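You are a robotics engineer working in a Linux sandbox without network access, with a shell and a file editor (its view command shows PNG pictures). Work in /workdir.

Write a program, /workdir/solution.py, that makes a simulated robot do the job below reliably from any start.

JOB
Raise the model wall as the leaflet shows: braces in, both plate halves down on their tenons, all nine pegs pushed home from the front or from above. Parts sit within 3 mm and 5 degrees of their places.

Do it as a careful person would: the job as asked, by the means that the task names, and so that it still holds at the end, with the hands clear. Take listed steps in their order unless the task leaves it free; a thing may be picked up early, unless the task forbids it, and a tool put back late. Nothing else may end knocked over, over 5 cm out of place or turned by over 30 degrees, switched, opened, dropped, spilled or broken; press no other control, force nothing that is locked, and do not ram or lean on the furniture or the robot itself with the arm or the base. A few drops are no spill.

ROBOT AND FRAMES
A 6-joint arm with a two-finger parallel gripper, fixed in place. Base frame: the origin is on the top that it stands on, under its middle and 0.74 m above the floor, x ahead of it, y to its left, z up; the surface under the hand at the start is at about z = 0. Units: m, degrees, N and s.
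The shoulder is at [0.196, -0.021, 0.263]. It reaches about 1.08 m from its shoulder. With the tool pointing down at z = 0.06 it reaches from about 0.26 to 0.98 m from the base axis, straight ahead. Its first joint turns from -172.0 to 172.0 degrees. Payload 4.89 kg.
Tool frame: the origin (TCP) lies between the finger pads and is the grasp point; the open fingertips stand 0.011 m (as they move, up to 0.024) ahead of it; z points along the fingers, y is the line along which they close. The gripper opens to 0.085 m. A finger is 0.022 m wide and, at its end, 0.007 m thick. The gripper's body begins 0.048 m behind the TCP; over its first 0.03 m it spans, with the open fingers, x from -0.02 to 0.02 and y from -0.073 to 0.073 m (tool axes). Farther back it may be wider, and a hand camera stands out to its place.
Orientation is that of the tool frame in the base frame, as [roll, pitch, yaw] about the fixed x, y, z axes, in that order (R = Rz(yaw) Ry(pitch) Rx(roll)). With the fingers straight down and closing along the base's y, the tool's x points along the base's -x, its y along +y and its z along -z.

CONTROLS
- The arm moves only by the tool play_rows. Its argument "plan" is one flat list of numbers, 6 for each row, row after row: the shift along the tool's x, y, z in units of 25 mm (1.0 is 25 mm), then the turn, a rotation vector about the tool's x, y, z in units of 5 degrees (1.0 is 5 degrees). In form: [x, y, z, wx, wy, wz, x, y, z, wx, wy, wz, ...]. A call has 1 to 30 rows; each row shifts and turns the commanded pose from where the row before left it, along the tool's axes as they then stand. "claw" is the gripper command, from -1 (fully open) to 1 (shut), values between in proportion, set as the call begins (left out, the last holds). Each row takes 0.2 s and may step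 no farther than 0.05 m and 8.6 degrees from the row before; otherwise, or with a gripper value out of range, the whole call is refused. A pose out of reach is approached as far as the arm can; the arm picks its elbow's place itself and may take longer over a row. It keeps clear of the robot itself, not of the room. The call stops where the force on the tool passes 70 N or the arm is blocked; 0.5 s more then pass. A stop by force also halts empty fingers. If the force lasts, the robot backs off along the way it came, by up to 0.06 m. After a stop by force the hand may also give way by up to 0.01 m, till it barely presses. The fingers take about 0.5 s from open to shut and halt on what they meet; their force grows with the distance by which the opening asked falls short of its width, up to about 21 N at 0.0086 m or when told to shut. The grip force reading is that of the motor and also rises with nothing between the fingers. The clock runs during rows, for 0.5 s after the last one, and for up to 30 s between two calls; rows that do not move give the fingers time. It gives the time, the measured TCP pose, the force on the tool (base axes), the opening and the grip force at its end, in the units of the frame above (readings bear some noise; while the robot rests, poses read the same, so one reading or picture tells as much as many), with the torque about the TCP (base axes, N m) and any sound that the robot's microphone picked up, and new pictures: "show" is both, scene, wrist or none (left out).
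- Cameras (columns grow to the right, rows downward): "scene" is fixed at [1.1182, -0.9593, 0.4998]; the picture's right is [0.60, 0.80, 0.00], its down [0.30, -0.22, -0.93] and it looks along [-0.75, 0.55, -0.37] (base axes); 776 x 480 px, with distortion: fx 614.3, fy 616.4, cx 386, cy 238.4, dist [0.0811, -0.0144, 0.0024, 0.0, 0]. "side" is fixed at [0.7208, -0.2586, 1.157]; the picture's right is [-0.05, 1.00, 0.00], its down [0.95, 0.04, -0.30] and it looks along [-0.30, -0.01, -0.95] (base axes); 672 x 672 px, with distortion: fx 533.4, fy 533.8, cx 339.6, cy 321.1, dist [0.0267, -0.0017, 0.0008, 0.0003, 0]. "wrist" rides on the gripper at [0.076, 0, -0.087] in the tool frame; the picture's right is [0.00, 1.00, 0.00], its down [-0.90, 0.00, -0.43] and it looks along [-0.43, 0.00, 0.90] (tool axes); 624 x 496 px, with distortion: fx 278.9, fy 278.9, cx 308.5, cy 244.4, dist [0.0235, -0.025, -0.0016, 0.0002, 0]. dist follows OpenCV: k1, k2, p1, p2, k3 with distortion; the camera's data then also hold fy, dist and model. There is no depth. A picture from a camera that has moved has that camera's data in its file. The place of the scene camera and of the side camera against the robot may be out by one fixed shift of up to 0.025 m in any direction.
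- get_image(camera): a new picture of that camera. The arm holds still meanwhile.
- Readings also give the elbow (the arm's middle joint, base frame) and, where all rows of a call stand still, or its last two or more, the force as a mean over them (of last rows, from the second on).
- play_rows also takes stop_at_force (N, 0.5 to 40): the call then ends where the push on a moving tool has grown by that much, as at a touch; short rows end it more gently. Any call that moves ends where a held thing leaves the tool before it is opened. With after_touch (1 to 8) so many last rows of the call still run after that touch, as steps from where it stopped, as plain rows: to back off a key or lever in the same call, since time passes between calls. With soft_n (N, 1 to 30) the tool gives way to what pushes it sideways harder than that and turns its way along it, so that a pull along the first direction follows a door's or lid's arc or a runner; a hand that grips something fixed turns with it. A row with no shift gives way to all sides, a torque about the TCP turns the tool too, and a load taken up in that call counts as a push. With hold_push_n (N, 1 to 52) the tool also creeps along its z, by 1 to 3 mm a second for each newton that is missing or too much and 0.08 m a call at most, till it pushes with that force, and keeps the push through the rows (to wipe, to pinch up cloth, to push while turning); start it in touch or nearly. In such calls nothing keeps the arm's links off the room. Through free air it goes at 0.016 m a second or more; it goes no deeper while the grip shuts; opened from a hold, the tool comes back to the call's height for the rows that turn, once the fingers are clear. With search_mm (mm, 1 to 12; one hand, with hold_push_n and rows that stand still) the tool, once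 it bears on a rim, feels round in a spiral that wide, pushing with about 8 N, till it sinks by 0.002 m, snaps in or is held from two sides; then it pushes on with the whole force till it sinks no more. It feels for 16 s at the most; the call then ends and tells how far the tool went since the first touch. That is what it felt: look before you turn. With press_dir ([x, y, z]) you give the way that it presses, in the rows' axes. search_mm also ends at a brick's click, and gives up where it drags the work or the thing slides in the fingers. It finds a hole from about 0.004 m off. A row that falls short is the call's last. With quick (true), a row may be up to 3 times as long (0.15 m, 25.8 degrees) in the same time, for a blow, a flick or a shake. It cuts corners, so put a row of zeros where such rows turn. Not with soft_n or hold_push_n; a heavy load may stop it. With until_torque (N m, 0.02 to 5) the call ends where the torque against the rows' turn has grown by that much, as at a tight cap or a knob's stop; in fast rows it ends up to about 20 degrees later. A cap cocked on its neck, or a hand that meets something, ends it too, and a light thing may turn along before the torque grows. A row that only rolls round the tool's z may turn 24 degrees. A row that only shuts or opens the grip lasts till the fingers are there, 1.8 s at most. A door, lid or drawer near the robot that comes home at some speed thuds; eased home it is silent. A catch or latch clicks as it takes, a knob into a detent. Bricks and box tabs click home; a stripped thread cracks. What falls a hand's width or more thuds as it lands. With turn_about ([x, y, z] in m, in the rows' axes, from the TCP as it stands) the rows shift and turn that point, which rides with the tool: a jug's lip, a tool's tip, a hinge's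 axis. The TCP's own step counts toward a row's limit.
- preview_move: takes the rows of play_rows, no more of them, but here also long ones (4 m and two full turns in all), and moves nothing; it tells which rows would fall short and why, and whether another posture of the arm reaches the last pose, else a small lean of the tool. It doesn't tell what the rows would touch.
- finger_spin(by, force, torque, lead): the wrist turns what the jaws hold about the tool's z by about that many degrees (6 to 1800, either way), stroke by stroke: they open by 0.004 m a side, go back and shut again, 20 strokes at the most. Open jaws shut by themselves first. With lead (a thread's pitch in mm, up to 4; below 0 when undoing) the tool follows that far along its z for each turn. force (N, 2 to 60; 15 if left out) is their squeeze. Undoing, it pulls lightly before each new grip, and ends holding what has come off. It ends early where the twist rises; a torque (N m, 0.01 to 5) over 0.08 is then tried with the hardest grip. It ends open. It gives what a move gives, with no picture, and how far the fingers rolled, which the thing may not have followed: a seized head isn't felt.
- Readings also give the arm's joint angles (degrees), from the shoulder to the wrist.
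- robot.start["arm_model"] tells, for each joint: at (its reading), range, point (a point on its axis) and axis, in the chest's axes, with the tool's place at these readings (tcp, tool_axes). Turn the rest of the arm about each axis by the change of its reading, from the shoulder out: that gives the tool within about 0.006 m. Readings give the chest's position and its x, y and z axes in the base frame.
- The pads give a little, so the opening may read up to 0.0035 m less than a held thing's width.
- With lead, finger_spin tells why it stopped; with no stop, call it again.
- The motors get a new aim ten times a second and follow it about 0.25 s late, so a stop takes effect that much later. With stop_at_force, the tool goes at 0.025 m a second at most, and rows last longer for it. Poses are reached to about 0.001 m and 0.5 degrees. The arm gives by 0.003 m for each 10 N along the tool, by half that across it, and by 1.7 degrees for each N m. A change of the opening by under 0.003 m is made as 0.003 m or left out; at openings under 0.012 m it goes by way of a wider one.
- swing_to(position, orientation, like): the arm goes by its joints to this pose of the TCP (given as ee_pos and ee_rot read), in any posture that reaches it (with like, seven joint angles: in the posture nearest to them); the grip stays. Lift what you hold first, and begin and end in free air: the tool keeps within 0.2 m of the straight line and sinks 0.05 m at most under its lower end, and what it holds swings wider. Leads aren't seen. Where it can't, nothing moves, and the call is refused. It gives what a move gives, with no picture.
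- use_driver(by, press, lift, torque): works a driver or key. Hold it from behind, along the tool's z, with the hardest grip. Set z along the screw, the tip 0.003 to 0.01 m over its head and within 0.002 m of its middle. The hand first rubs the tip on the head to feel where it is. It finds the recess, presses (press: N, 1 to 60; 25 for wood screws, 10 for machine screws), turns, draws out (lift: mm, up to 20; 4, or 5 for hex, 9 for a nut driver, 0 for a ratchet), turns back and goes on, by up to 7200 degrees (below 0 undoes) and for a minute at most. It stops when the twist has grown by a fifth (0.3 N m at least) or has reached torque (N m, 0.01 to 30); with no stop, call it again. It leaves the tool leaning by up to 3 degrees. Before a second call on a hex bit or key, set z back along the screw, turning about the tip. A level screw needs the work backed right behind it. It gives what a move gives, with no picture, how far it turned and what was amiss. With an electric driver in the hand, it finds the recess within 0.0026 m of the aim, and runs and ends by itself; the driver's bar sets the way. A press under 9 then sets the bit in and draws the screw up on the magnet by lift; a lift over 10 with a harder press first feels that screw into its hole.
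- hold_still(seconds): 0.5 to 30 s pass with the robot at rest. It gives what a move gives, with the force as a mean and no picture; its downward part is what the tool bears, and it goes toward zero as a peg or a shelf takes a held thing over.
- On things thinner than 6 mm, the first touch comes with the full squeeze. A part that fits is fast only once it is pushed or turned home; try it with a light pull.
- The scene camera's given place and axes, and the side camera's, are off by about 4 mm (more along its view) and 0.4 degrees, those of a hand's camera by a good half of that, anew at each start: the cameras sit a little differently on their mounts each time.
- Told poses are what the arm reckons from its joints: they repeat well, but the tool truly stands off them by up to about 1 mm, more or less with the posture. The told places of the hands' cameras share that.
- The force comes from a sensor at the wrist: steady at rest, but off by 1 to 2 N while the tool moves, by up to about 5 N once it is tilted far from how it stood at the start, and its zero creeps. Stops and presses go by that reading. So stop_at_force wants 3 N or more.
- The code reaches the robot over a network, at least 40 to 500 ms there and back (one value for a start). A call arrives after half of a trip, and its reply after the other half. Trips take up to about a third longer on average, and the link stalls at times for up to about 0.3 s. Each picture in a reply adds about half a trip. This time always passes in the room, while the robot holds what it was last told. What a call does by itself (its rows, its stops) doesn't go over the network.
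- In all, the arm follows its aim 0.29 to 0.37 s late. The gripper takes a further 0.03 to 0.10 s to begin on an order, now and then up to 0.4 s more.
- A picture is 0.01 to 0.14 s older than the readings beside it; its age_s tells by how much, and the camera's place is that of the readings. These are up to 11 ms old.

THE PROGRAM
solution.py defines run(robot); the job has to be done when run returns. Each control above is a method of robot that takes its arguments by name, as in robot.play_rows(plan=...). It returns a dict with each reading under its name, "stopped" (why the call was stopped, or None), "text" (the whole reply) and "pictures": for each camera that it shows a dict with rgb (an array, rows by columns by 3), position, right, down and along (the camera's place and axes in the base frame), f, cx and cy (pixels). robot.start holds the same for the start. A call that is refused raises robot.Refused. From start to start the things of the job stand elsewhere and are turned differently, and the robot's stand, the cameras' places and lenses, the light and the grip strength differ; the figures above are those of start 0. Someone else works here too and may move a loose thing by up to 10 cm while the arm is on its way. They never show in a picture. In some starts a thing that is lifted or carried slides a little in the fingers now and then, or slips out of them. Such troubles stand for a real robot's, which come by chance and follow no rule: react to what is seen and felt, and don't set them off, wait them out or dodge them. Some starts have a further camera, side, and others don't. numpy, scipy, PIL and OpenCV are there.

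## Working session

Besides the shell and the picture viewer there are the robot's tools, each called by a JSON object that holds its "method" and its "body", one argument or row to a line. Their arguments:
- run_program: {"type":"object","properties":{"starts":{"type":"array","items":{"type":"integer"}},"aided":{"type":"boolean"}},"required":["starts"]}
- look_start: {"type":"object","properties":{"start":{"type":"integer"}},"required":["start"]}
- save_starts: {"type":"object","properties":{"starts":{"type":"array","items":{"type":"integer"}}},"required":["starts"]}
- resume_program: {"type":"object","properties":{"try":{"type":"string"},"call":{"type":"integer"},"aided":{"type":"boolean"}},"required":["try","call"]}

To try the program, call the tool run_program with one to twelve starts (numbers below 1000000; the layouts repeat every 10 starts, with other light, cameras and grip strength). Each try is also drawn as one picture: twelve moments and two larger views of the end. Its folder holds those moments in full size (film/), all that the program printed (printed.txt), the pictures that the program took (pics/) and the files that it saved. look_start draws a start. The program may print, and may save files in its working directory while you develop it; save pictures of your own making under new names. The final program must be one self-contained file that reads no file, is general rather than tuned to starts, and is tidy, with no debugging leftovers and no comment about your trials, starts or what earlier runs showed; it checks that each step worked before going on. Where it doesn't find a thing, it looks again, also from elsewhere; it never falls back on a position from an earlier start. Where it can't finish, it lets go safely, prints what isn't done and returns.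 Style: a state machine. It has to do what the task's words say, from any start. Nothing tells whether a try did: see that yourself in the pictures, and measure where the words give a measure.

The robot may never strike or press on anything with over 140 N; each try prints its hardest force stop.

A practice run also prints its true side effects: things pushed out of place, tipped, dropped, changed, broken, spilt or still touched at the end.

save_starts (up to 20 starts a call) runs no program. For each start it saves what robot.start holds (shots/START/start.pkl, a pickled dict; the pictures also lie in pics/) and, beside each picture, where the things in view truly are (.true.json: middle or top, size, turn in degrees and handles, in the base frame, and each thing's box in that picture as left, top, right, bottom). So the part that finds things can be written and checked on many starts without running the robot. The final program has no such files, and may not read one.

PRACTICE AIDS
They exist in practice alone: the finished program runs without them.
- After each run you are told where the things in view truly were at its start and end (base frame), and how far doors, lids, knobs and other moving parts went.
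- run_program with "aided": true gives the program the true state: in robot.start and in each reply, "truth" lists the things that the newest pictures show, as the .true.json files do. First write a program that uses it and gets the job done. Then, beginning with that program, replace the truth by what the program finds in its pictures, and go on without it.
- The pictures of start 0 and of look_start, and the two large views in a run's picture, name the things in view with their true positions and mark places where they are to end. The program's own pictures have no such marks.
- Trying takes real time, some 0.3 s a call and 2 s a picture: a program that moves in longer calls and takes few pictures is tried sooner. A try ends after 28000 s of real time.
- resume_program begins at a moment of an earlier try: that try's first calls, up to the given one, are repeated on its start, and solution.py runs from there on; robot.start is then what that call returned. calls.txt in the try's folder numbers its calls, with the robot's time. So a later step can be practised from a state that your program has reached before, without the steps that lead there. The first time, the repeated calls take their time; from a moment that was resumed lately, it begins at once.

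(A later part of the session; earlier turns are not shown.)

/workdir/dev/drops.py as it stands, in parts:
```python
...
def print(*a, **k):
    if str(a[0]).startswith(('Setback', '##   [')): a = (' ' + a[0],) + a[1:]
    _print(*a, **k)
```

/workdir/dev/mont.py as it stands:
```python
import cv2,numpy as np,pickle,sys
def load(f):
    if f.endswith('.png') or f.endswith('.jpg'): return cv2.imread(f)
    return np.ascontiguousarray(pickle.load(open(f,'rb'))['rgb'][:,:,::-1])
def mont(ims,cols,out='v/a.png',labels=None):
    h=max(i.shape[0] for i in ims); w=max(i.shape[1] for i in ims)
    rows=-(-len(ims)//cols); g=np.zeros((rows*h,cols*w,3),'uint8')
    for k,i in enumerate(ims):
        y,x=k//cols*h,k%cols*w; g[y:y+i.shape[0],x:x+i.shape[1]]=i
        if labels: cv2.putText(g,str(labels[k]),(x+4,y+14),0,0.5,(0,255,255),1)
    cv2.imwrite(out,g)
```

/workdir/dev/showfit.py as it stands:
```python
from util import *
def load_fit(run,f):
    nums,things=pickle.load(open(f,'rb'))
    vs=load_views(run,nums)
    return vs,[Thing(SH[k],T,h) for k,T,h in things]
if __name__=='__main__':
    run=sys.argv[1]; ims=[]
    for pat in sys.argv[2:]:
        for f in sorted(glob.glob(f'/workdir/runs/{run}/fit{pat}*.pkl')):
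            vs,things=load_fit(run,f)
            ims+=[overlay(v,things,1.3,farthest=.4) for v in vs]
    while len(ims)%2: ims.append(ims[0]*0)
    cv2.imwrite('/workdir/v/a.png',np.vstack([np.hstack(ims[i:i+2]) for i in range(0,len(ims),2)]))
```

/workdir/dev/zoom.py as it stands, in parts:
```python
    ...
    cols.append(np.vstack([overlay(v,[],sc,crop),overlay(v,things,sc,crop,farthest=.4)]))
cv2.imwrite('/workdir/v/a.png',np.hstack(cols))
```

```bash
cd /workdir && for s in 50 51 52 53 54 55 56 57 58 59; do echo "== $s"; grep -E "DROP|Setback|unmatched|^shove" runs/031_start$s/trace.txt | cut -c1-110 | uniq -c | head -14; done; du -sh runs
```

```text
== 50
      1  Setback in approach: the part has been moved
      1     DROP brace at [  31 -124   61   11    0  -27]
      1  Setback in carry: dropped on purpose
      1     DROP brace at [  82  -99   83  -51   26 -162]
      1  Setback in carry: dropped on purpose
== 51
      1     DROP brace at [  -9 -123   80    3   43 -102]
      1  Setback in carry: dropped on purpose
      1     DROP brace at [ -60 -163  169  -74  -48  161]
      1  Setback in carry: dropped on purpose
      3  Setback in grasp: the fingers met something
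      1     DROP upper at [-180 -164  179    0   -1  163]
      1  Setback in carry: dropped on purpose
      1     DROP peg at [ 271 -126  194    0    0   12]
      1  Setback in carry: dropped on purpose
== 52
      1     DROP post at [-223  -14  132   24   -5   26]
      1  Setback in carry: dropped on purpose
      1     truth unmatched model post [ 216. -134.   20.] 128.0 nearest 104
      1     truth unmatched model post [-147. -121.   20.] 88.0 nearest 198
      1     truth unmatched knee brace [194. -82.   9.] 101.0 nearest 137
      1     truth unmatched lower plate half [-331.   -8.   24.] 11.0 nearest 340
      1     truth unmatched upper plate half [-484.   24.   25.] -156.0 nearest 494
      1     truth unmatched headed peg [388. 127.  37.] 74.0 nearest 39
      1     truth unmatched headed peg [426. 116.  37.] 74.0 nearest 39
      1 shove [the left post] call 303 t 867
      1  Setback in shove: no part for the left post can be taken
      1     DROP brace at [ 327 -119   57  163   24 -115]
      1  Setback in carry: dropped on purpose
      1     DROP lower at [-207 -126  198    0    0  -53]
== 53
      1     DROP post at [-148  -84  125   46  -25   58]
      1  Setback in carry: dropped on purpose
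      1     DROP brace at [ 111 -140   71  175   39  -96]
      1  Setback in carry: dropped on purpose
      1     DROP brace at [ -9 -86  55 152 -15 133]
      1  Setback in carry: dropped on purpose
      1     DROP upper at [-369  -32  134    0    1  -89]
      1  Setback in carry: dropped on purpose
      1     DROP upper at [ 158 -161   79    0    0  179]
      1  Setback in carry: dropped on purpose
      1     DROP peg at [225 -81 228   0   0  24]
      1  Setback in carry: dropped on purpose
      1     DROP peg at [260 -80 227   0   0  46]
      1  Setback in carry: dropped on purpose
== 54
      1     DROP post at [   6 -138   58   11   51   29]
      1  Setback in carry: dropped on purpose
      1  Setback in approach: the part has been moved
      1     DROP post at [-81 -42  99  35 -11  37]
      1  Setback in carry: dropped on purpose
      1     DROP lower at [-184 -162  194    0    0  -54]
      1  Setback in carry: dropped on purpose
      1     DROP lower at [-79 -21 237   0   0  75]
      1  Setback in carry: dropped on purpose
      1 shove [the lower plate half] call 460 t 931
      1 shove [the lower plate half] call 472 t 966
      1 shove [the lower plate half] call 484 t 999
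      1     DROP peg at [ 242 -120  163   43  -54   45]
      1  Setback in carry: dropped on purpose
== 55
      1     DROP post at [-254  -35  106   70  -59   66]
      1  Setback in carry: dropped on purpose
      1     DROP post at [-177 -114  227  -90    0 -120]
      1  Setback in carry: dropped on purpose
      1     DROP brace at [ 160 -131   39    0    0   -8]
      1  Setback in lift: dropped on purpose
      1     DROP brace at [ 163 -120   54   12   12  -49]
      1  Setback in carry: dropped on purpose
      1     DROP upper at [-361  -43  158   -1    0  -57]
      1  Setback in carry: dropped on purpose
      1  Setback in lift: the part slipped out of the fingers
      1     DROP upper at [  58 -199  117    0    0    0]
      1  Setback in carry: dropped on purpose
      1  Setback in insert: the part doesn't sit in the fingers as it should
== 56
      1     DROP brace at [ 178 -112  125 -117   24   -9]
      1  Setback in carry: dropped on purpose
      1 shove [brace 4] call 205 t 412
      1     DROP brace at [ 250 -108  134   22  -30   47]
      1  Setback in carry: dropped on purpose
      1     DROP lower at [-204  -12  241    0    0   59]
      1  Setback in carry: dropped on purpose
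      1     truth unmatched lower plate half [-198.  -62.  129.] 135.0 nearest 66
      1 shove [the lower plate half] call 323 t 722
      1  Setback in shove: no part for the lower plate half can be taken
      1     truth unmatched lower plate half [-198.  -62.  129.] 135.0 nearest 66
      1 shove [the lower plate half] call 372 t 878
      1  Setback in shove: no part for the lower plate half can be taken
      1     truth unmatched lower plate half [-198.  -62.  129.] 135.0 nearest 66
== 57
      1     DROP brace at [ 261 -145   96    7   32  -60]
      1  Setback in carry: dropped on purpose
      1     DROP brace at [ 101 -114   73   -1   36  -98]
      1  Setback in carry: dropped on purpose
      1  Setback in lift: the part slipped out of the fingers
      1  Setback in set_down: the part slipped out of the fingers
      1 shove [brace 3] call 1526 t 2746
      1  Setback in shove: stopped in row 1: the arm was blocked (forearm on something outside); the commanded pose is
      1 shove [brace 3] call 1538 t 2789
      1  Setback in carry: the part slipped out of the fingers
      5  Setback in grasp: the fingers met something
      1  Setback in recover: stopped in row 1: the arm was blocked (forearm on something outside); the commanded pose 
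== 58
      1  Setback in approach: the part has been moved
      1     DROP post at [-130 -173   90   35   75   25]
      1  Setback in carry: dropped on purpose
      1     DROP post at [ -90 -217  177  -90    0 -119]
      1  Setback in carry: dropped on purpose
      1  Setback in carry: the part slipped out of the fingers
      1     DROP brace at [-142  -50  183  -90  -45    0]
      1  Setback in carry: dropped on purpose
      1     truth unmatched knee brace [536.  91. 170.] -116.0 nearest 159
      1  Setback in carry: the part slipped out of the fingers
      1  Setback in back_out: the middle post doesn't show where it belongs
      1     truth unmatched model post [ -0.   0. 114.] -46.0 nearest 16
      1  Setback in lift: the part slipped out of the fingers
      1  Setback in set_down: the part slipped out of the fingers
== 59
      1     DROP post at [-221 -197  104   64   89   53]
      1  Setback in carry: dropped on purpose
      1     DROP post at [-136  -92   68    6   51   13]
      1  Setback in carry: dropped on purpose
      1     DROP brace at [ 107 -138   92  -14   41 -109]
      1  Setback in carry: dropped on purpose
      1     DROP upper at [-342    5  193    0    1  -79]
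      1  Setback in carry: dropped on purpose
      1     DROP upper at [-346    5   56    0    0  -79]
      1  Setback in lift: dropped on purpose
      1     DROP peg at [ 300 -110  176    0    1  -65]
      1  Setback in carry: dropped on purpose
      1     DROP peg at [ 367  -51  155    0    0 -109]
      1  Setback in carry: dropped on purpose
20G	runs
```

```bash
cd /workdir && df -h /workdir | tail -1; du -sh runs/031* ; grep -nE "^(choose|search|shove|set_down|grasp|recover)|DROP|Setback|job|find|width" runs/031_start50/trace.txt | sed -n 48,110p | cut -c1-190
```

```text
/dev/vda        252G   21G   61G  26% /
5.9G	runs/031_start50
409M	runs/031_start51
4.1G	runs/031_start52
770M	runs/031_start53
746M	runs/031_start54
1.2G	runs/031_start55
541M	runs/031_start56
802M	runs/031_start57
688M	runs/031_start58
980M	runs/031_start59
162:search [brace 2] call 185 t 459
165:    find brace v[45] ['[ 130 -117   22   90    0   22] s0.69'] others [68.3 60.6 60.6 60.4] 2s
166:    find brace v[46, 47] ['[ 113 -126   11  -90    0   19] s0.83'] others [81.8 55.6 55.4 51.6] 3s
167:choose [brace 2] call 191 t 472
168:    job brace 2 [ 233 -104    9    0    0  -13] cost 1.6  0s
171:grasp [brace 2] call 194 t 483
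172:    width 21.1
194:choose [brace 2] call 218 t 536
195:    job brace 3 [ 73 -71  10 -18   0 178] cost 5.7  0s
198:grasp [brace 3] call 222 t 550
199:    width 21.1
230:choose [brace 3] call 253 t 610
231:    job brace 4 [ 113 -126   11  -90    0   19] cost 1.3 berth [ -96 -200   21  -32    0  -90] 1s
234:grasp [brace 4] call 257 t 624
235:    width 18.0
238:set_down [brace 4] call 261 t 634
240:search [brace 4] call 289 t 681
241:    find brace v[65] ['[ -82 -201   20   89    0   90] s0.71'] others [70.9 70.6 68.6 64. ] 3s
242:    find brace v[66, 67] ['[ -82 -201   11  -90    0   90] s0.92'] others [92.2 48.4 48.4 46.9] 7s
243:choose [brace 4] call 295 t 696
244:    job brace 4 [ -82 -201   11  -90    0   90] cost 1.0 berth [ -96 -200   21  -32    0  -90] 2s
247:grasp [brace 4] call 298 t 707
248:    width 18.0
251:set_down [brace 4] call 302 t 718
253:search [brace 4] call 330 t 768
254:    find brace v[71] ['[ -81 -201   20   89    0   86] s0.74'] others [73.4 70.4 70.2 69.9] 7s
255:    find brace v[72, 73] ['[ -81 -201   11  -90    0  -94] s0.91'] others [90.7 51.1 50.9 44.6] 4s
256:choose [brace 4] call 336 t 782
257:    job brace 4 [ -81 -201   11  -90    0  -94] cost 1.0 berth [ -96 -200   21  -32    0  -90] 4s
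260:grasp [brace 4] call 339 t 794
261:    width 18.0
264:set_down [brace 4] call 343 t 804
266:search [brace 4] call 372 t 852
267:    find brace v[77] ['[ -83 -201   20   91    0  -92] s0.74'] others [72.9 71.8 71.6 65. ] 3s
268:    find brace v[78, 79] ['[ -84 -201   11  -90    0  -92] s0.91'] others [90.7 62.  56.3 56. ] 6s
269:choose [brace 4] call 378 t 866
270:    job brace 4 [ -84 -201   11  -90    0  -92] cost 1.0 berth [ -96 -200   21  -32    0  -90] 3s
273:grasp [brace 4] call 381 t 878
274:    width 18.0
277:set_down [brace 4] call 385 t 889
279:search [brace 4] call 414 t 936
280:    find brace v[83] ['[ -82 -201   18   89    0   90] s0.78'] others [76.9 75.9 74.9 66.1] 5s
281:    find brace v[84, 85] ['[ -82 -200   11  -90    0  -90] s0.92'] others [91.9 54.3 46.8 46.4] 8s
282:choose [brace 4] call 420 t 951
283:    job brace 4 [ -82 -200   11  -90    0  -90] cost 1.0 berth [ -96 -200   21  -32    0  -90] 2s
286:grasp [brace 4] call 423 t 963
287:    width 18.0
290:set_down [brace 4] call 427 t 974
292:search [brace 4] call 456 t 1021
293:    find brace v[89] ['[ -84 -202   19   91    0  -94] s0.76'] others [75.3 75.1 74.9 68.5] 7s
294:    find brace v[90, 91] ['[ -84 -201   11  -90    0  -94] s0.91'] others [90.7 52.4 50.3 47.8] 4s
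295:choose [brace 4] call 462 t 1036
296:    job brace 4 [ -84 -201   11  -90    0  -94] cost 1.0 berth [ -96 -200   21  -32    0  -90] 2s
299:grasp [brace 4] call 465 t 1047
300:    width 18.0
303:set_down [brace 4] call 469 t 1058
305:search [brace 4] call 498 t 1104
306:    find brace v[95] ['[ -82 -201   19   91    0  -89] s0.76'] others [74.1 69.5 69.  65.8] 6s
307:    find brace v[96, 97] ['[ -82 -201   11  -90    0  -89] s0.93'] others [92.8 54.4 51.  51. ] 4s
308:choose [brace 4] call 504 t 1119
309:    job brace 4 [ -82 -201   11  -90    0  -89] cost 1.0 berth [ -96 -200   21  -32    0  -90] 1s
312:grasp [brace 4] call 507 t 1131
313:    width 18.0
```

```bash
cd /workdir && export OMP_NUM_THREADS=1 OPENBLAS_NUM_THREADS=1 && sed -n 231,242p runs/031_start50/trace.txt | cut -c1-200; cat > dev/views.py <<'EOF'
from util import *
# python3 dev/views.py RUN n n n ...
run=sys.argv[1]; ims=[]
for n in sys.argv[2:]:
    d=pickle.load(open(f'/workdir/runs/{run}/view{int(n):03d}.pkl','rb')); im=np.ascontiguousarray(d['picture']['rgb'][:400,62:562,::-1])
    cv2.putText(im,n,(5,20),0,0.7,(0,255,255),2); ims.append(im)
while len(ims)%3: ims.append(ims[0]*0)
cv2.imwrite('/workdir/v/a.png',np.vstack([np.hstack(ims[i:i+3]) for i in range(0,len(ims),3)]))
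EOF
python3 dev/views.py 031_start50 63 64 66; python3 - <<'EOF'
import pickle
for n in (63,64,65,66,67):
    d=pickle.load(open(f'/workdir/runs/031_start50/view{n:03d}.pkl','rb'))
    print(n,d['opening'],[t for t in d['truth'] if 'brace' in t['name'] and t['centre'][2]<0.12])
EOF
```

```text
    job brace 4 [ 113 -126   11  -90    0   19] cost 1.3 berth [ -96 -200   21  -32    0  -90] 1s
approach [brace 4] call 253 t 610
    fit brace v[62] [ 0.  -0.2 -0.1 -0.  -0.1  0. ] s0.88 n217 
grasp [brace 4] call 257 t 624
    width 18.0
lift [brace 4] call 259 t 630
    fit brace held v[63] [ 0.1  0.2 -0.2  0.1 -0.2  0. ] s0.92 n174 
set_down [brace 4] call 261 t 634
    feed 60.0 | 37.1:0,-1,1 44.4:0,0,0 60.0:0,-1,1
search [brace 4] call 289 t 681
    find brace v[65] ['[ -82 -201   20   89    0   90] s0.71'] others [70.9 70.6 68.6 64. ] 3s
    find brace v[66, 67] ['[ -82 -201   11  -90    0   90] s0.92'] others [92.2 48.4 48.4 46.9] 7s
63 0.018 [{'name': 'knee brace', 'centre': [0.396, -0.146, 0.075], 'size': [0.126, 0.031, 0.018], 'yaw': -71.0, 'tilt': 90, 'foot_top_z': [0.06, 0.091]}]
64 0.0319 [{'name': 'knee brace', 'centre': [0.47, -0.342, 0.016], 'size': [0.126, 0.031, 0.018], 'yaw': -180.0, 'tilt': 90, 'foot_top_z': [0.0, 0.031]}]
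65 0.0319 [{'name': 'knee brace', 'centre': [0.47, -0.342, 0.016], 'size': [0.126, 0.031, 0.018], 'yaw': -180.0, 'tilt': 90, 'foot_top_z': [0.0, 0.031]}]
66 0.0319 [{'name': 'knee brace', 'centre': [0.47, -0.342, 0.016], 'size': [0.126, 0.031, 0.018], 'yaw': -180.0, 'tilt': 90, 'foot_top_z': [0.0, 0.031]}]
67 0.0319 [{'name': 'knee brace', 'centre': [0.47, -0.342, 0.016], 'size': [0.126, 0.031, 0.018], 'yaw': -180.0, 'tilt': 90, 'foot_top_z': [0.0, 0.031]}]
```

View /workdir/v/a.png

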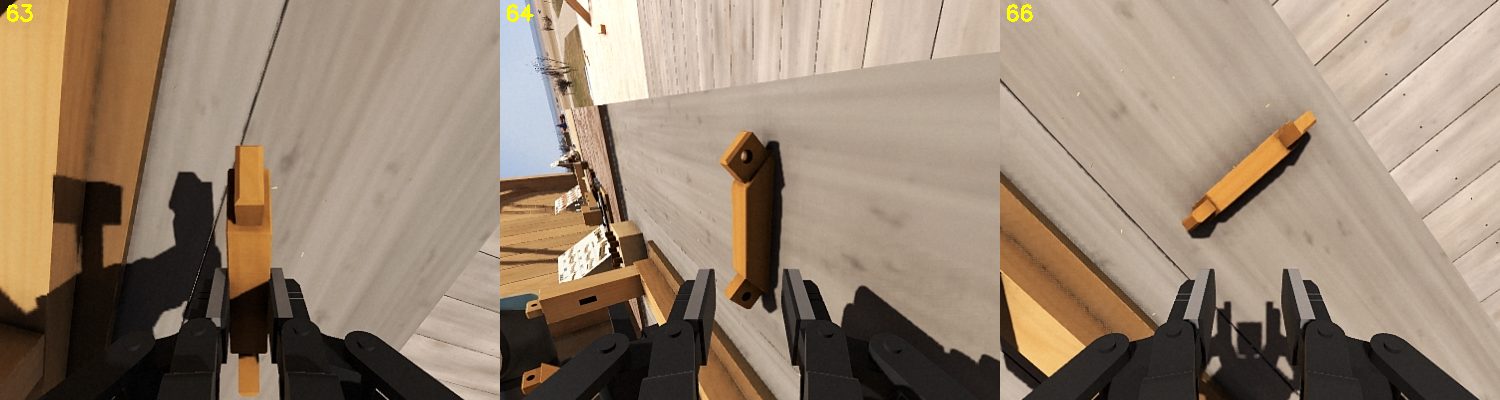

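```bash
cd /workdir && rm -f runs/031_start50/view[1-9]???.pkl runs/031_start50/view[2-9]??.pkl runs/031_start50/fit[1-9]???_* runs/031_start50/state[1-9]*; cat > dev/tr.sh <<'EOF'
#!/bin/bash
# dev/tr.sh RUN FROM COUNT: condensed trace from the first line that matches FROM
awk -v pat="$2" 'f||$0~pat{f=1;print}' /workdir/runs/$1/trace.txt | grep -vE "^    fit|lacking|^(lift|carry|present|release|check|approach|recover|back_out|insert) |width|^ ##" | head -${3:-40} | cut -c1-170
EOF
chmod +x dev/tr.sh; dev/tr.sh 031_start51 "DROP brace at . -60" 30; echo ...; dev/tr.sh 031_start51 "DROP peg" 50
```

```text
    DROP brace at [ -60 -163  169  -74  -48  161]
 Setback in carry: dropped on purpose
search [brace 2] call 171 t 338
    find brace v[41] ['[-55 -95  11  -5  -7 122] s0.99'] others [61.3 58.7 55.7 53.6] 2s
    find brace v[42, 43] ['[-56 -95  13  -2  -4 122] s0.97'] others [34.5 33.9 33.7 33.2] 4s
choose [brace 2] call 177 t 349
    job brace 2 [-56 -95  13  -2  -4 122] cost 0.8  0s
grasp [brace 2] call 180 t 359
    feed 27.6 | 15.1:0,0,-3 17.4:0,0,-1 23.2:-1,0,0 24.7:-4,0,3 25.6:-8,0,4
choose [brace 2] call 209 t 402
    job brace 3 [ 397 -103    9    0    0    7] cost 0.9  0s
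grasp [brace 3] call 212 t 409
 Setback in grasp: the fingers met something
search [brace 3] call 215 t 417
choose [brace 3] call 217 t 420
    job brace 3 [ 397 -103   10    0    0    7] cost 0.8  0s
grasp [brace 3] call 220 t 427
 Setback in grasp: the fingers met something
search [brace 3] call 223 t 435
choose [brace 3] call 225 t 438
    job brace 3 [ 397 -103   10    0    0    7] cost 0.7  0s
grasp [brace 3] call 228 t 446
 Setback in grasp: the fingers met something
search [brace 3] call 231 t 454
choose [brace 3] call 233 t 457
    job brace 4 [ 397 -102    9    0    0    7] cost 0.8  0s
grasp [brace 4] call 236 t 462
    feed 28.1 | 20.0:-3,1,0 21.9:-5,1,1 23.9:-7,-1,1
choose [brace 4] call 258 t 500
    job brace 3 [ 196 -108    9    0    0   26] cost 0.9  0s
...
    DROP peg at [ 271 -126  194    0    0   12]
 Setback in carry: dropped on purpose
search [peg 1] call 436 t 827
    find peg v[104] ['[285 -84   7 -16  85  64] s0.76'] others [65.3 63.6 63.6 63.6] 9s
    find peg v[105, 106] ['[286 -85   6   0  84  80] s0.78'] others [45.9 39.2 39.  35.5] 4s
choose [peg 1] call 442 t 838
    job peg 1 [469  13  50   0   0 155] cost 0.9  2s
grasp [peg 1] call 445 t 850
    feed 53.4 | 5.2:0,1,2 20.8:-1,0,0 27.9:0,1,2 27.9:1,1,7 27.9:2,1,14
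    feed 52.6 | 27.2:1,1,8 27.2:2,1,13
    feed 53.2 | 22.5:-2,1,0 27.5:0,1,0 27.5:1,1,8 27.6:2,2,14
    feed 52.5 | 26.7:1,-1,9 26.7:1,0,14
    feed 53.3 | 5.2:1,-1,0 27.4:1,0,2 27.5:2,0,8 27.5:2,1,13
    feed 53.5 | 15.3:1,-1,-1 20.3:1,0,0 22.6:2,-1,-1 27.3:1,0,-1 29.7:1,-1,2 29.6:3,1,9 29.7:3,0,13
    feed 53.3 | 28.0:4,1,6 27.8:3,2,12
    feed 53.1 | 5.3:-2,-1,1 15.6:0,-1,0 22.9:2,0,1 28.0:0,0,0 28.2:2,0,5 28.5:2,1,10 28.7:3,1,18
choose [peg 1] call 596 t 1051
press [peg 1] call 596 t 1051
    feed 45.6 | 6.0:0,-1,3 6.1:1,0,9 6.2:2,-1,14
choose [peg 1] call 605 t 1063
press [peg 1] call 605 t 1063
    feed 47.6 | 9.4:-1,0,3 9.6:-1,0,10 9.7:-1,0,14 9.7:-1,0,19 9.8:0,0,27 9.9:1,0,32
choose [peg 1] call 618 t 1080
press [peg 1] call 618 t 1080
    feed 46.8 | 8.0:0,0,4 8.1:0,0,9 8.3:0,0,16 8.5:0,0,21 8.5:0,0,29 8.6:0,1,33 8.6:1,1,38 8.7:0,0,45 8.9:0,-1,50
choose [peg 1] call 634 t 1100
press [peg 1] call 634 t 1100
    feed 47.2 | 7.7:-1,0,5 7.8:0,0,10 8.1:0,1,17 8.2:0,1,22 8.3:1,1,29 8.3:0,1,34 8.4:0,1,41 8.4:1,0,46 8.4:1,0,53
choose [peg 1] call 650 t 1120
press [peg 1] call 650 t 1120
    feed 46.9 | 7.7:0,0,7 7.7:1,0,12 7.8:1,0,16 7.9:1,0,24 8.0:1,0,30 8.2:1,0,36 8.3:1,0,41 8.1:2,0,48
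choose [peg 1] call 665 t 1139
press [peg 1] call 665 t 1139
    feed 47.2 | 8.4:-1,0,4 8.5:-1,1,9 8.6:0,0,14 8.7:0,0,21 8.7:-1,0,26 8.9:0,0,33 8.9:0,0,38 8.9:0,-1,45 8.9:1,0,50
choose [peg 1] call 681 t 1160
press [peg 1] call 681 t 1160
    feed 48.5 | 9.0:2,0,3 9.1:2,0,6 9.3:2,0,14 9.2:2,0,18 9.3:2,1,23 9.4:2,0,31 9.4:2,0,36 9.5:2,-1,43 9.6:2,-1,48 9.7:2,-1,55
choose [peg 1] call 698 t 1181
press [peg 1] call 698 t 1181
    feed 48.6 | 8.9:0,0,3 9.1:0,-1,7 9.3:-1,-1,14 9.4:0,-1,19 9.6:1,0,26 9.6:1,0,31 9.5:1,0,36 9.6:1,0,44 9.5:1,0,48
choose [peg 1] call 714 t 1201
press [peg 1] call 714 t 1201
    feed 48.4 | 9.2:0,0,3 9.2:0,1,7 9.4:0,0,15 9.5:0,0,20 9.9:1,0,26 9.9:1,0,31 10.0:2,0,36 9.7:1,-1,44 9.7:1,-1,49
choose [peg 1] call 730 t 1222
press [peg 1] call 730 t 1222
    feed 47.4 | 7.8:-1,0,2 8.0:-1,0,6 8.4:-1,1,13 8.4:-1,1,18 8.4:-1,1,25 8.5:-1,1,30 8.5:-1,1,35 8.6:0,1,42 8.6:0,1,47 8.6:1,0,54
choose [peg 1] call 746 t 1242
press [peg 1] call 746 t 1242
    feed 48.0 | 8.3:0,0,4 8.5:0,0,8 8.6:0,0,13 8.7:0,0,21 8.9:0,1,26 8.9:1,0,33 8.9:1,0,38 8.9:1,-1,43 9.0:2,-1,50
choose [peg 1] call 762 t 1262
```

```bash
cd /workdir && grep -A4 "^grasp .brace 3" runs/031_start51/trace.txt | head -7 | cut -c1-420; awk '/^choose .the lower plate/{f=1} f' runs/031_start51/trace.txt | grep -vE "^ ##" | sed -n 1,200p | cut -c1-150 | grep -E "fit (lower|upper)|feed|^insert|^check|lacking" | head -50; dev/tr.sh 031_start51 "call 762" 30 | tail -24
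```

```text
grasp [brace 3] call 212 t 409
   ! 213 t: 413.0 | ee_pos: [0.4266, 0.1373, 0.0309] | ee_rot: [179.4, 0.1, 96.9] | ft_force: [-0.4, -0.6, -1.2] | moment: [0.08, -0.07, 0.0] | grip_width: 0.0347 | gripper_force: 0.1 | joint angles: [0.5, 23.7, 0.0, 142.3, 166.6, 90.0, 83.6] | elbow: [0.2309, 0.009, 0.6521] | joints allow a turn about the tool's z of: [90.0, -250.0] | the forearm leant on something, up to 69 N | chest position: [0.0, 0.0001, 0.2631]
 Setback in grasp: the fingers met something
 ##   [brace 3] call 213, 4 s and 57 mm into the state, tool [ 397 -106   31]
    width 34.7
--
grasp [brace 3] call 220 t 427
    fit upper v[82] [-0.1 -0.3 -0.1  0.1 -0.  -0. ] s0.99 n283 
    fit upper held v[83] [-0.4  0.5  0.1  0.2 -0.1  0.1] s0.95 n117 
    fit upper v[87] [ 0.1  0.5 -0.3 -0.1 -0.  -0. ] s0.99 n371 
    fit upper held v[88] [-0.4  0.2  0.2 -0.6 -0.1 -0.1] s0.95 n156 
    feed 60.0 | 32.3:-1,2,0 34.9:-1,0,0 60.5:0,0,-1
    fit upper v[95] [-0.3 -0.  -0.3  0.1  0.1 -0.1] s0.99 n284 
    fit upper held v[96] [-0.3  0.1  0.7 -0.1  0.2  0.1] s0.84 n123 
    fit upper held v[97] [-0.1  0.1 -0.5 -0.  -0.4 -0.1] s0.84 n122 
    fit upper held v[98] [ 0.1 -0.   0.1  0.   0.   0. ] s0.79 n123 
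insert [the upper plate half] call 403 t 772
    feed 33.7 | 26.6:1,-1,2 26.7:2,0,7 26.7:4,1,16
    fit upper held v[99] [ 0.  -0.   0.1 -0.   0.1  0. ] s0.87 n123 
    lacking 0.8
    lacking 0.8
check [the upper plate half] call 423 t 796
    fit upper v[101] [ 0.4  0.3 -0.7  0.4 -0.1 -0. ] s0.93 n626 [ 0.6 -4.9 -0.2  0.4 -0.1  1.3]
    lacking 0.4
    fit upper v[109] [-0.6 -1.2  0.6  0.5  0.   1.3] s0.91 n320 [-0.6 -4.7  0.7  0.5  0.   1.3]
    fit upper v[109, 110] [ 0.4 -1.4  0.3  0.6  0.2  1.2] s0.91 n660 [ 0.4 -4.6  0.7  0.6  0.2  1.2]
insert [peg 1] call 452 t 868
    feed 53.4 | 5.2:0,1,2 20.8:-1,0,0 27.9:0,1,2 27.9:1,1,7 27.9:2,1,14
    lacking 18.8
    fit upper v[109, 112] [ 0.5 -1.4  0.6  0.3  0.   1.2] s0.87 n661 [ 0.5 -4.6  0.7  0.3  0.   1.2]
    lacking 14.0
insert [peg 1] call 468 t 888
    feed 52.6 | 27.2:1,1,8 27.2:2,1,13
    lacking 18.5
    fit upper v[109, 114] [-0.5 -1.2 -0.2  0.7  0.2  1.2] s0.93 n650 [-0.5 -4.4  0.4  0.7  0.2  1.2]
    lacking 13.5
insert [peg 1] call 484 t 909
    feed 53.2 | 22.5:-2,1,0 27.5:0,1,0 27.5:1,1,8 27.6:2,2,14
    lacking 19.3
    fit upper v[109, 116] [ 0.5 -1.3  0.9  0.5 -0.1  1.1] s0.87 n664 [ 0.5 -4.4  0.6  0.5 -0.1  1.1]
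    lacking 14.5
insert [peg 1] call 500 t 930
    feed 52.5 | 26.7:1,-1,9 26.7:1,0,14
    lacking 19.1
    fit upper v[109, 118] [-0.4 -1.   0.8  0.5 -0.1  1.2] s0.93 n650 [-0.4 -4.4  0.5  0.5 -0.1  1.2]
    lacking 13.7
insert [peg 1] call 522 t 957
    feed 53.3 | 5.2:1,-1,0 27.4:1,0,2 27.5:2,0,8 27.5:2,1,13
    lacking 19.6
    fit upper v[109, 120] [-1.2 -1.1  2.   0.4  0.1  1.1] s0.83 n663 [-1.2 -4.   2.2  0.4  0.1  1.1]
    lacking 14.7
insert [peg 1] call 538 t 978
    feed 53.5 | 15.3:1,-1,-1 20.3:1,0,0 22.6:2,-1,-1 27.3:1,0,-1 29.7:1,-1,2 29.6:3,1,9 29.7:3,0,13
    lacking 17.1
    fit upper v[109, 122] [-0.  -1.4  1.2  0.2 -0.1  1.1] s0.78 n653 [ 0.  -4.3  1.   0.2 -0.1  1.1]
    lacking 11.7
insert [peg 1] call 559 t 1004
choose [peg 1] call 762 t 1262
    job peg 2 [487  50  50   0   0 155] cost 1.1  2s
grasp [peg 2] call 765 t 1272
    feed 53.3 | 28.1:1,1,5 28.1:2,1,11
    feed 53.2 | 22.6:1,-1,-1 27.5:1,0,4 27.5:2,1,12
    feed 53.6 | 3.1:1,0,2 8.3:-1,0,1 20.5:0,-1,1 35.1:0,0,1 49.4:1,0,3 49.5:2,1,9 49.5:4,1,17
choose [peg 2] call 839 t 1372
    job peg 2 [ 33  -3 234   1   0   0] cost 1.1  0s
inspect [peg 2] call 839 t 1372
search [the lower plate half] call 845 t 1382
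choose [the lower plate half] call 845 t 1382
    job peg 2 [ 34   0 235   0   0   0] cost 1.1  0s
finish [the lower plate half] call 845 t 1382
report [the lower plate half] call 847 t 1386
Not done: peg 1, peg 3, peg 4, peg 5, peg 6, peg 7, peg 8, peg 9
## 847 calls, 2425 s real, 130 s cpu, 1386 s robot
```

```bash
cd /workdir && grep -hoE "joint angles: [^|]*\| elbow[^|]*\|[^|]*\| the [a-z ]* leant on[^|]*|stopped in row [0-9]+: the arm was blocked \([^)]*\)" runs/03[01]*/trace.txt | sed -E 's/\| elbow.*\| the/| the/' | sort | uniq -c | sort -rn | head -20; grep -c "leant" runs/03[01]*/trace.txt | tr '\n' ' '; echo; for f in runs/0[23]*/trace.txt; do grep -A6 "^check .the upper" $f | grep "fit upper" | head -1 | sed "s|^|$f |" | cut -c6-20,90-; done; dev/tr.sh 031_start52 "DROP post" 40
```

```text
      2 stopped in row 1: the arm was blocked (forearm on something outside)
      1 stopped in row 2: the arm was blocked (forearm on something outside)
      1 joint angles: [1.5, 24.3, 0.0, 142.0, 166.5, 90.3, 84.7] | the forearm leant on something, up to 35 N 
      1 joint angles: [1.5, 24.2, 0.0, 142.0, 166.5, 90.2, 84.7] | the forearm leant on something, up to 50 N 
      1 joint angles: [0.5, 23.7, 0.0, 142.5, 166.8, 89.9, -96.5] | the forearm leant on something, up to 69 N 
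      1 joint angles: [0.5, 23.7, 0.0, 142.3, 166.6, 90.0, 83.6] | the forearm leant on something, up to 69 N 
      1 joint angles: [-47.8, 31.7, 0.0, 122.4, 155.1, 90.1, 13.3] | the forearm leant on something, up to 64 N 
      1 joint angles: [-46.6, 27.9, 0.0, 130.8, 159.7, 90.1, 138.0] | the forearm leant on something, up to 54 N 
      1 joint angles: [-46.5, 27.8, 0.0, 130.7, 159.8, 90.1, 137.9] | the forearm leant on something, up to 58 N 
      1 joint angles: [-46.5, 27.7, 0.0, 130.7, 159.8, 90.1, 137.9] | the forearm leant on something, up to 57 N 
      1 joint angles: [-45.9, 28.1, 0.0, 129.8, 158.4, 90.1, -41.3] | the forearm leant on something, up to 30 N 
      1 joint angles: [-45.8, 28.2, 0.0, 129.7, 158.6, 90.4, 139.0] | the forearm leant on something, up to 52 N 
      1 joint angles: [-45.8, 28.2, 0.0, 129.6, 158.7, 90.4, 139.0] | the forearm leant on something, up to 49 N 
      1 joint angles: [-45.4, 28.5, 0.0, 129.0, 158.4, 90.3, 139.5] | the forearm leant on something, up to 41 N 
      1 joint angles: [-45.4, 28.5, 0.0, 129.0, 158.4, 90.3, 139.5] | the forearm leant on something, up to 31 N 
      1 joint angles: [-45.3, 28.6, 0.0, 128.8, 157.7, 90.6, -40.8] | the forearm leant on something, up to 41 N 
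      1 joint angles: [-45.3, 26.7, 0.0, 128.7, 155.8, 90.6, -40.8] | the forearm leant on something, up to 62 N 
      1 joint angles: [-44.3, 29.5, 0.0, 126.8, 156.8, 89.9, -92.1] | the forearm leant on something, up to 53 N 
      1 joint angles: [-44.3, 29.3, 0.0, 126.8, 156.6, 89.9, -92.1] | the forearm leant on something, up to 59 N 
      1 joint angles: [-34.5, 16.4, 0.0, 138.7, 138.0, 91.0, 58.8] | the forearm leant on something, up to 71 N 
runs/030_start41/trace.txt:0 runs/030_start42/trace.txt:0 runs/030_start43/trace.txt:0 runs/030_start45/trace.txt:0 runs/030_start48/trace.txt:0 runs/031_start50/trace.txt:0 runs/031_start51/trace.txt:5 runs/031_start52/trace.txt:1 runs/031_start53/trace.txt:0 runs/031_start54/trace.txt:0 runs/031_start55/trace.txt:0 runs/031_start56/trace.txt:0 runs/031_start57/trace.txt:13 runs/031_start58/trace.txt:0 runs/031_start59/trace.txt:6 
028_start30/tra [ 0.6  1.7 -0.2  0.3  0.  -0.3]
030_start41/tra [ 0.6 -0.3 -0.2  0.3 -0.2  0.2]
030_start43/tra [ 0.8 -0.3  0.   0.5 -0.1  0.1]
030_start45/tra [ 0.5  1.8 -0.3  0.5  0.  -0.6]
030_start48/tra [ 0.4  1.5 -0.2  0.4 -0.1 -0.5]
031_start51/tra6 [ 0.6 -4.9 -0.2  0.4 -0.1  1.3]
031_start52/tra39 [-0.1  0.7 -0.7  0.3 -0.3  0. ]
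031_start53/tra6 [ 0.4  1.6 -0.3  0.5 -0.1 -0.3]
031_start54/tra5 [ 0.5  3.  -0.9  0.3 -0.2 -0.7]
031_start55/tra0 [ 0.3  0.4  0.1  0.2 -0.1 -0.1]
031_start58/tra1 [ 0.5  0.7  0.1  0.5 -0.1  0. ]
031_start59/tra [ 1.1 -0.6 -0.3  0.3  0.   0.1]
    DROP post at [-223  -14  132   24   -5   26]
 Setback in carry: dropped on purpose
search [the left post] call 62 t 137
    find post v[18] [] others [32.7 28.  20.  18.6] 3s
    find lower v[18] [] others [39.8 29.9 26.8 25.6] 4s
    find upper v[18] [] others [34.2 28.3 28.  25. ] 5s
    find block v[19, 20, 21, 22] ['[408   5   0   0   0 178] s0.66'] others [66.4 66.3 66.1 50.1] 2s
    find block v[23, 24] [] others [42.9 42.9 42.9 42.9] 1s
    find post v[19, 20, 21, 22] ['[-216 -115   21 -116   90 -121] s0.70'] others [42.9 41.2 33.4 33. ] 5s
    find post v[25, 26] [] others [43.8 28.8 21.6 19.6] 4s
    find brace v[19, 20, 21, 22] ['[219 -79   8   0   0   0] s0.76', '[440 -90   8   0   0  -5] s0.76', '[ 284 -205   10    0    0    3] s0.76'] others [67.6 45.6 42.9 42
    find brace v[27, 28] [] others [55.7 32.1 29.6 25.9] 3s
    find brace v[29, 30] [] others [56.2 29.7 29.2 24.6] 3s
    find brace v[31, 32] [] others [63.3 27.3 27.3 25.4] 3s
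    find lower v[19, 20, 21, 22] ['[-312 -104    0    0    0  -79] s0.81'] others [28.7 24.7 23.2 23.1] 7s
    find lower v[33, 34] [] others [30.2 19.3 19.1 17.9] 5s
    find upper v[19, 20, 21, 22] ['[-439  -76    1    0    0  114] s0.57'] others [42.  37.9 34.8 34.1] 8s
    find upper v[35, 36] [] others [57.5 39.8 36.9 34.6] 11s
    find peg v[19, 20, 21, 22] ['[ 491 -100   17 -177    0 -159] s0.53', '[223 -65   4 -43  83 136] s0.59', '[  18 -115    5   13   84 -162] s0.49'] others [53.  50.5 46.
    find peg v[37, 38] [] others [52.5 52.5 52.5 52.5] 2s
    find peg v[39, 40] [] others [0. 0. 0. 0.] 2s
    find peg v[41, 42] [] others [44.  44.  39.1 39.1] 2s
    find block v[43] ['[-346 -180    2    0    0  133] s0.52'] others [52.2 52.2 52.2 36.7] 1s
    find block v[44, 45] [] others [36.3 36.3 36.3 36.3] 2s
    find post v[43] [] others [35.6 34.8 26.6 25.8] 3s
    find brace v[43] [] others [36.6 36.6 35.2 34.8] 2s
    find lower v[43] [] others [37.5 32.1 31.4 31. ] 4s
    find upper v[43] [] others [40.5 36.2 34.8 34.5] 6s
    find peg v[43] [] others [28.3  0.   0.   0. ] 3s
    find block v[46] [] others [34.9 34.9 34.9 34.9] 1s
    find post v[46] [] others [30.5 30.3 29.  27.4] 3s
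    find brace v[46] [] others [38.7 36.8 33.5 33.5] 2s
    find lower v[46] ['[-309 -105    1    0    0  -79] s0.86', '[ -11  -64   73 -178   -9   55] s0.52'] others [44.3 41.3 33.7 29.5] 4s
    find lower v[47, 48] [] others [66.  35.8 23.6 22.4] 4s
    find lower v[49, 50] [] others [30.9 30.4 23.6 23. ] 4s
    find upper v[46] ['[  -1  -52  103  178   15 -126] s0.47'] others [33.7 31.6 27.1 25.2] 3s
    find upper v[51, 52] [] others [31.5 25.4 23.2 23.1] 5s
    find peg v[46] ['[   1  -55   28 -155   19  -57] s0.49'] others [48.7 36.  36.  35.4] 2s
    find peg v[53, 54] [] others [0. 0. 0. 0.] 2s
    find block v[55] [] others [36.4 36.4 36.4 36.4] 1s
```

```bash
cd /workdir && export OMP_NUM_THREADS=1 OPENBLAS_NUM_THREADS=1 && sed -n 1,75p runs/031_start52/trace.txt | cut -c1-150 | grep -v "fit peg"; python3 dev/showfit.py 031_start52 018_f 024_f 026_f | head; python3 -c "
import cv2; im=cv2.imread('/workdir/v/a.png'); print(im.shape); cv2.imwrite('/workdir/v/a.png',cv2.resize(im,None,fx=0.75,fy=0.75,interpolation=cv2.INTER_AREA))"
```

```text
survey [the left post] call 0 t 0
    find sill v[0] ['[ 318 -260    1    1    0   90] s0.87'] others [79.3 61.  54.2 53.1] 3s
    find block v[6, 7, 8, 9] ['[408   5   1   0   0  88] s0.98'] others [97.8 97.7 97.7 56.8] 7s
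    find post v[6, 7, 8, 9] ['[-216 -116   21  -64   90  -68] s0.91', '[   9 -211   21  -79   89  -89] s0.89', '[-229 -231   22  -81   89  -71] s0.87'
    find brace v[6, 7, 8, 9] ['[ 285 -205   10    0    0    3] s0.88', '[219 -79   8   0   0   0] s0.82', '[440 -89  10   0   0  -5] s0.82', '[  65 -1
    find lower v[6, 7, 8, 9] ['[-312 -104    0    0    0  -79] s0.79'] others [40.4 36.6 34.7 33.2] 11s
    find upper v[6, 7, 8, 9] ['[-438  -76    2    0    0  115] s0.86'] others [64.1 54.7 53.5 52.6] 9s
search [the left post] call 21 t 42
choose [the left post] call 21 t 42
    job the right post [   9 -211   20  -53   90  -63] cost 0.5  22s
approach [the right post] call 21 t 42
    fit post v[10] [ 0.6  0.1 -0.5 -0.   0.1  0. ] s0.96 n282 
grasp [the right post] call 24 t 70
    width 44.1
lift [the right post] call 26 t 76
    fit post held v[11] [ 0.   0.4  0.9 -0.2  0.2  0.1] s0.84 n151 
carry [the right post] call 28 t 80
    fit post held v[12] [-0.1  0.1 -0.1 -0.1 -0.  -0.1] s0.94 n151 
    fit wall v[12] [ 1.6 -0.1 -0.8 -0.1  0.2 -0.1] s0.85 n218 
present [the right post] call 30 t 85
    fit post held v[13] [-0.2 -0.   0.4 -0.1  0.3  0.1] s0.93 n150 
    fit wall v[12, 13] [ 0.9  0.2 -0.1  0.   0.3 -0.1] s0.80 n412 
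insert [the right post] call 31 t 87
    feed 34.9 | 28.6:0,0,3 28.6:3,1,18
    fit post held v[14] [-0.   0.  -0.2  0.2 -0.  -0. ] s0.91 n120 
    lacking 0.4
release [the right post] call 48 t 105
    lacking 0.4
check [the right post] call 51 t 111
    fit wall v[15] [-0.6  0.4  0.9  0.  -0.  -0. ] s0.89 n203 
    fit post v[15] [ 0.6 -0.1 -1.4 -0.1  1.1  0. ] s0.72 n230 [ 1.1 -0.1 -1.  -0.1  1.1  0. ]
    lacking -1.0
choose [the right post] call 51 t 111
    job the left post [-229 -231   20  114   90  124] cost 0.6  2s
approach [the left post] call 51 t 111
    fit post v[16] [-0.1 -0.4 -0.3  0.1  0.   0.1] s0.95 n282 
grasp [the left post] call 54 t 119
    width 44.1
lift [the left post] call 56 t 125
    fit post held v[17] [-0.2  0.4  0.3  0.2  0.1  0.1] s0.84 n151 
carry [the left post] call 58 t 128
    DROP post at [-223  -14  132   24   -5   26]
 Setback in carry: dropped on purpose
 ##   [the left post] call 62, 9 s and 228 mm into the state, tool [-204  -33  214]
recover [the left post] call 62 t 137
search [the left post] call 62 t 137
    fit post v[18] [ 0.3  0.1 -0.7 -0.1 -0.2 -0.1] s0.80 n365 
    fit lower v[18] [ 0.1 -0.1 -0.4 -0.   0.  -0.2] s0.20 n514 
    fit upper v[18] [-0.6  0.4 -0.2  0.   0.  -0.2] s0.59 n370 
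    find post v[18] [] others [32.7 28.  20.  18.6] 3s
    find lower v[18] [] others [39.8 29.9 26.8 25.6] 4s
    find upper v[18] [] others [34.2 28.3 28.  25. ] 5s
    fit block v[19] [ 1.9  1.   0.3 -0.   0.1  1.2] s0.12 n1131 
    fit post v[21] [-0.4 -0.3  1.3 -0.  -0.  -0.3] s0.30 n334 
    fit brace v[19] [-0.3  0.6  0.6  0.  -0.   0.3] s0.53 n238 
    fit brace v[20] [-0.6  0.   0.  -0.   0.  -0.5] s0.55 n253 
    fit brace v[19] [ 0.6 -0.6 -0.1  0.   0.   0.9] s0.54 n230 
    fit brace v[20] [ 3.3 -0.4 -0.2  0.   0.  -4.1] s0.52 n224 
    find block v[19, 20, 21, 22] ['[408   5   0   0   0 178] s0.66'] others [66.4 66.3 66.1 50.1] 2s
    find block v[23, 24] [] others [42.9 42.9 42.9 42.9] 1s
    find post v[19, 20, 21, 22] ['[-216 -115   21 -116   90 -121] s0.70'] others [42.9 41.2 33.4 33. ] 5s
    find post v[25, 26] [] others [43.8 28.8 21.6 19.6] 4s
    find brace v[19, 20, 21, 22] ['[219 -79   8   0   0   0] s0.76', '[440 -90   8   0   0  -5] s0.76', '[ 284 -205   10    0    0    3] s0.76'] other
    find brace v[27, 28] [] others [55.7 32.1 29.6 25.9] 3s
    find brace v[29, 30] [] others [56.2 29.7 29.2 24.6] 3s
    find brace v[31, 32] [] others [63.3 27.3 27.3 25.4] 3s
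(1935, 1622, 3)
```

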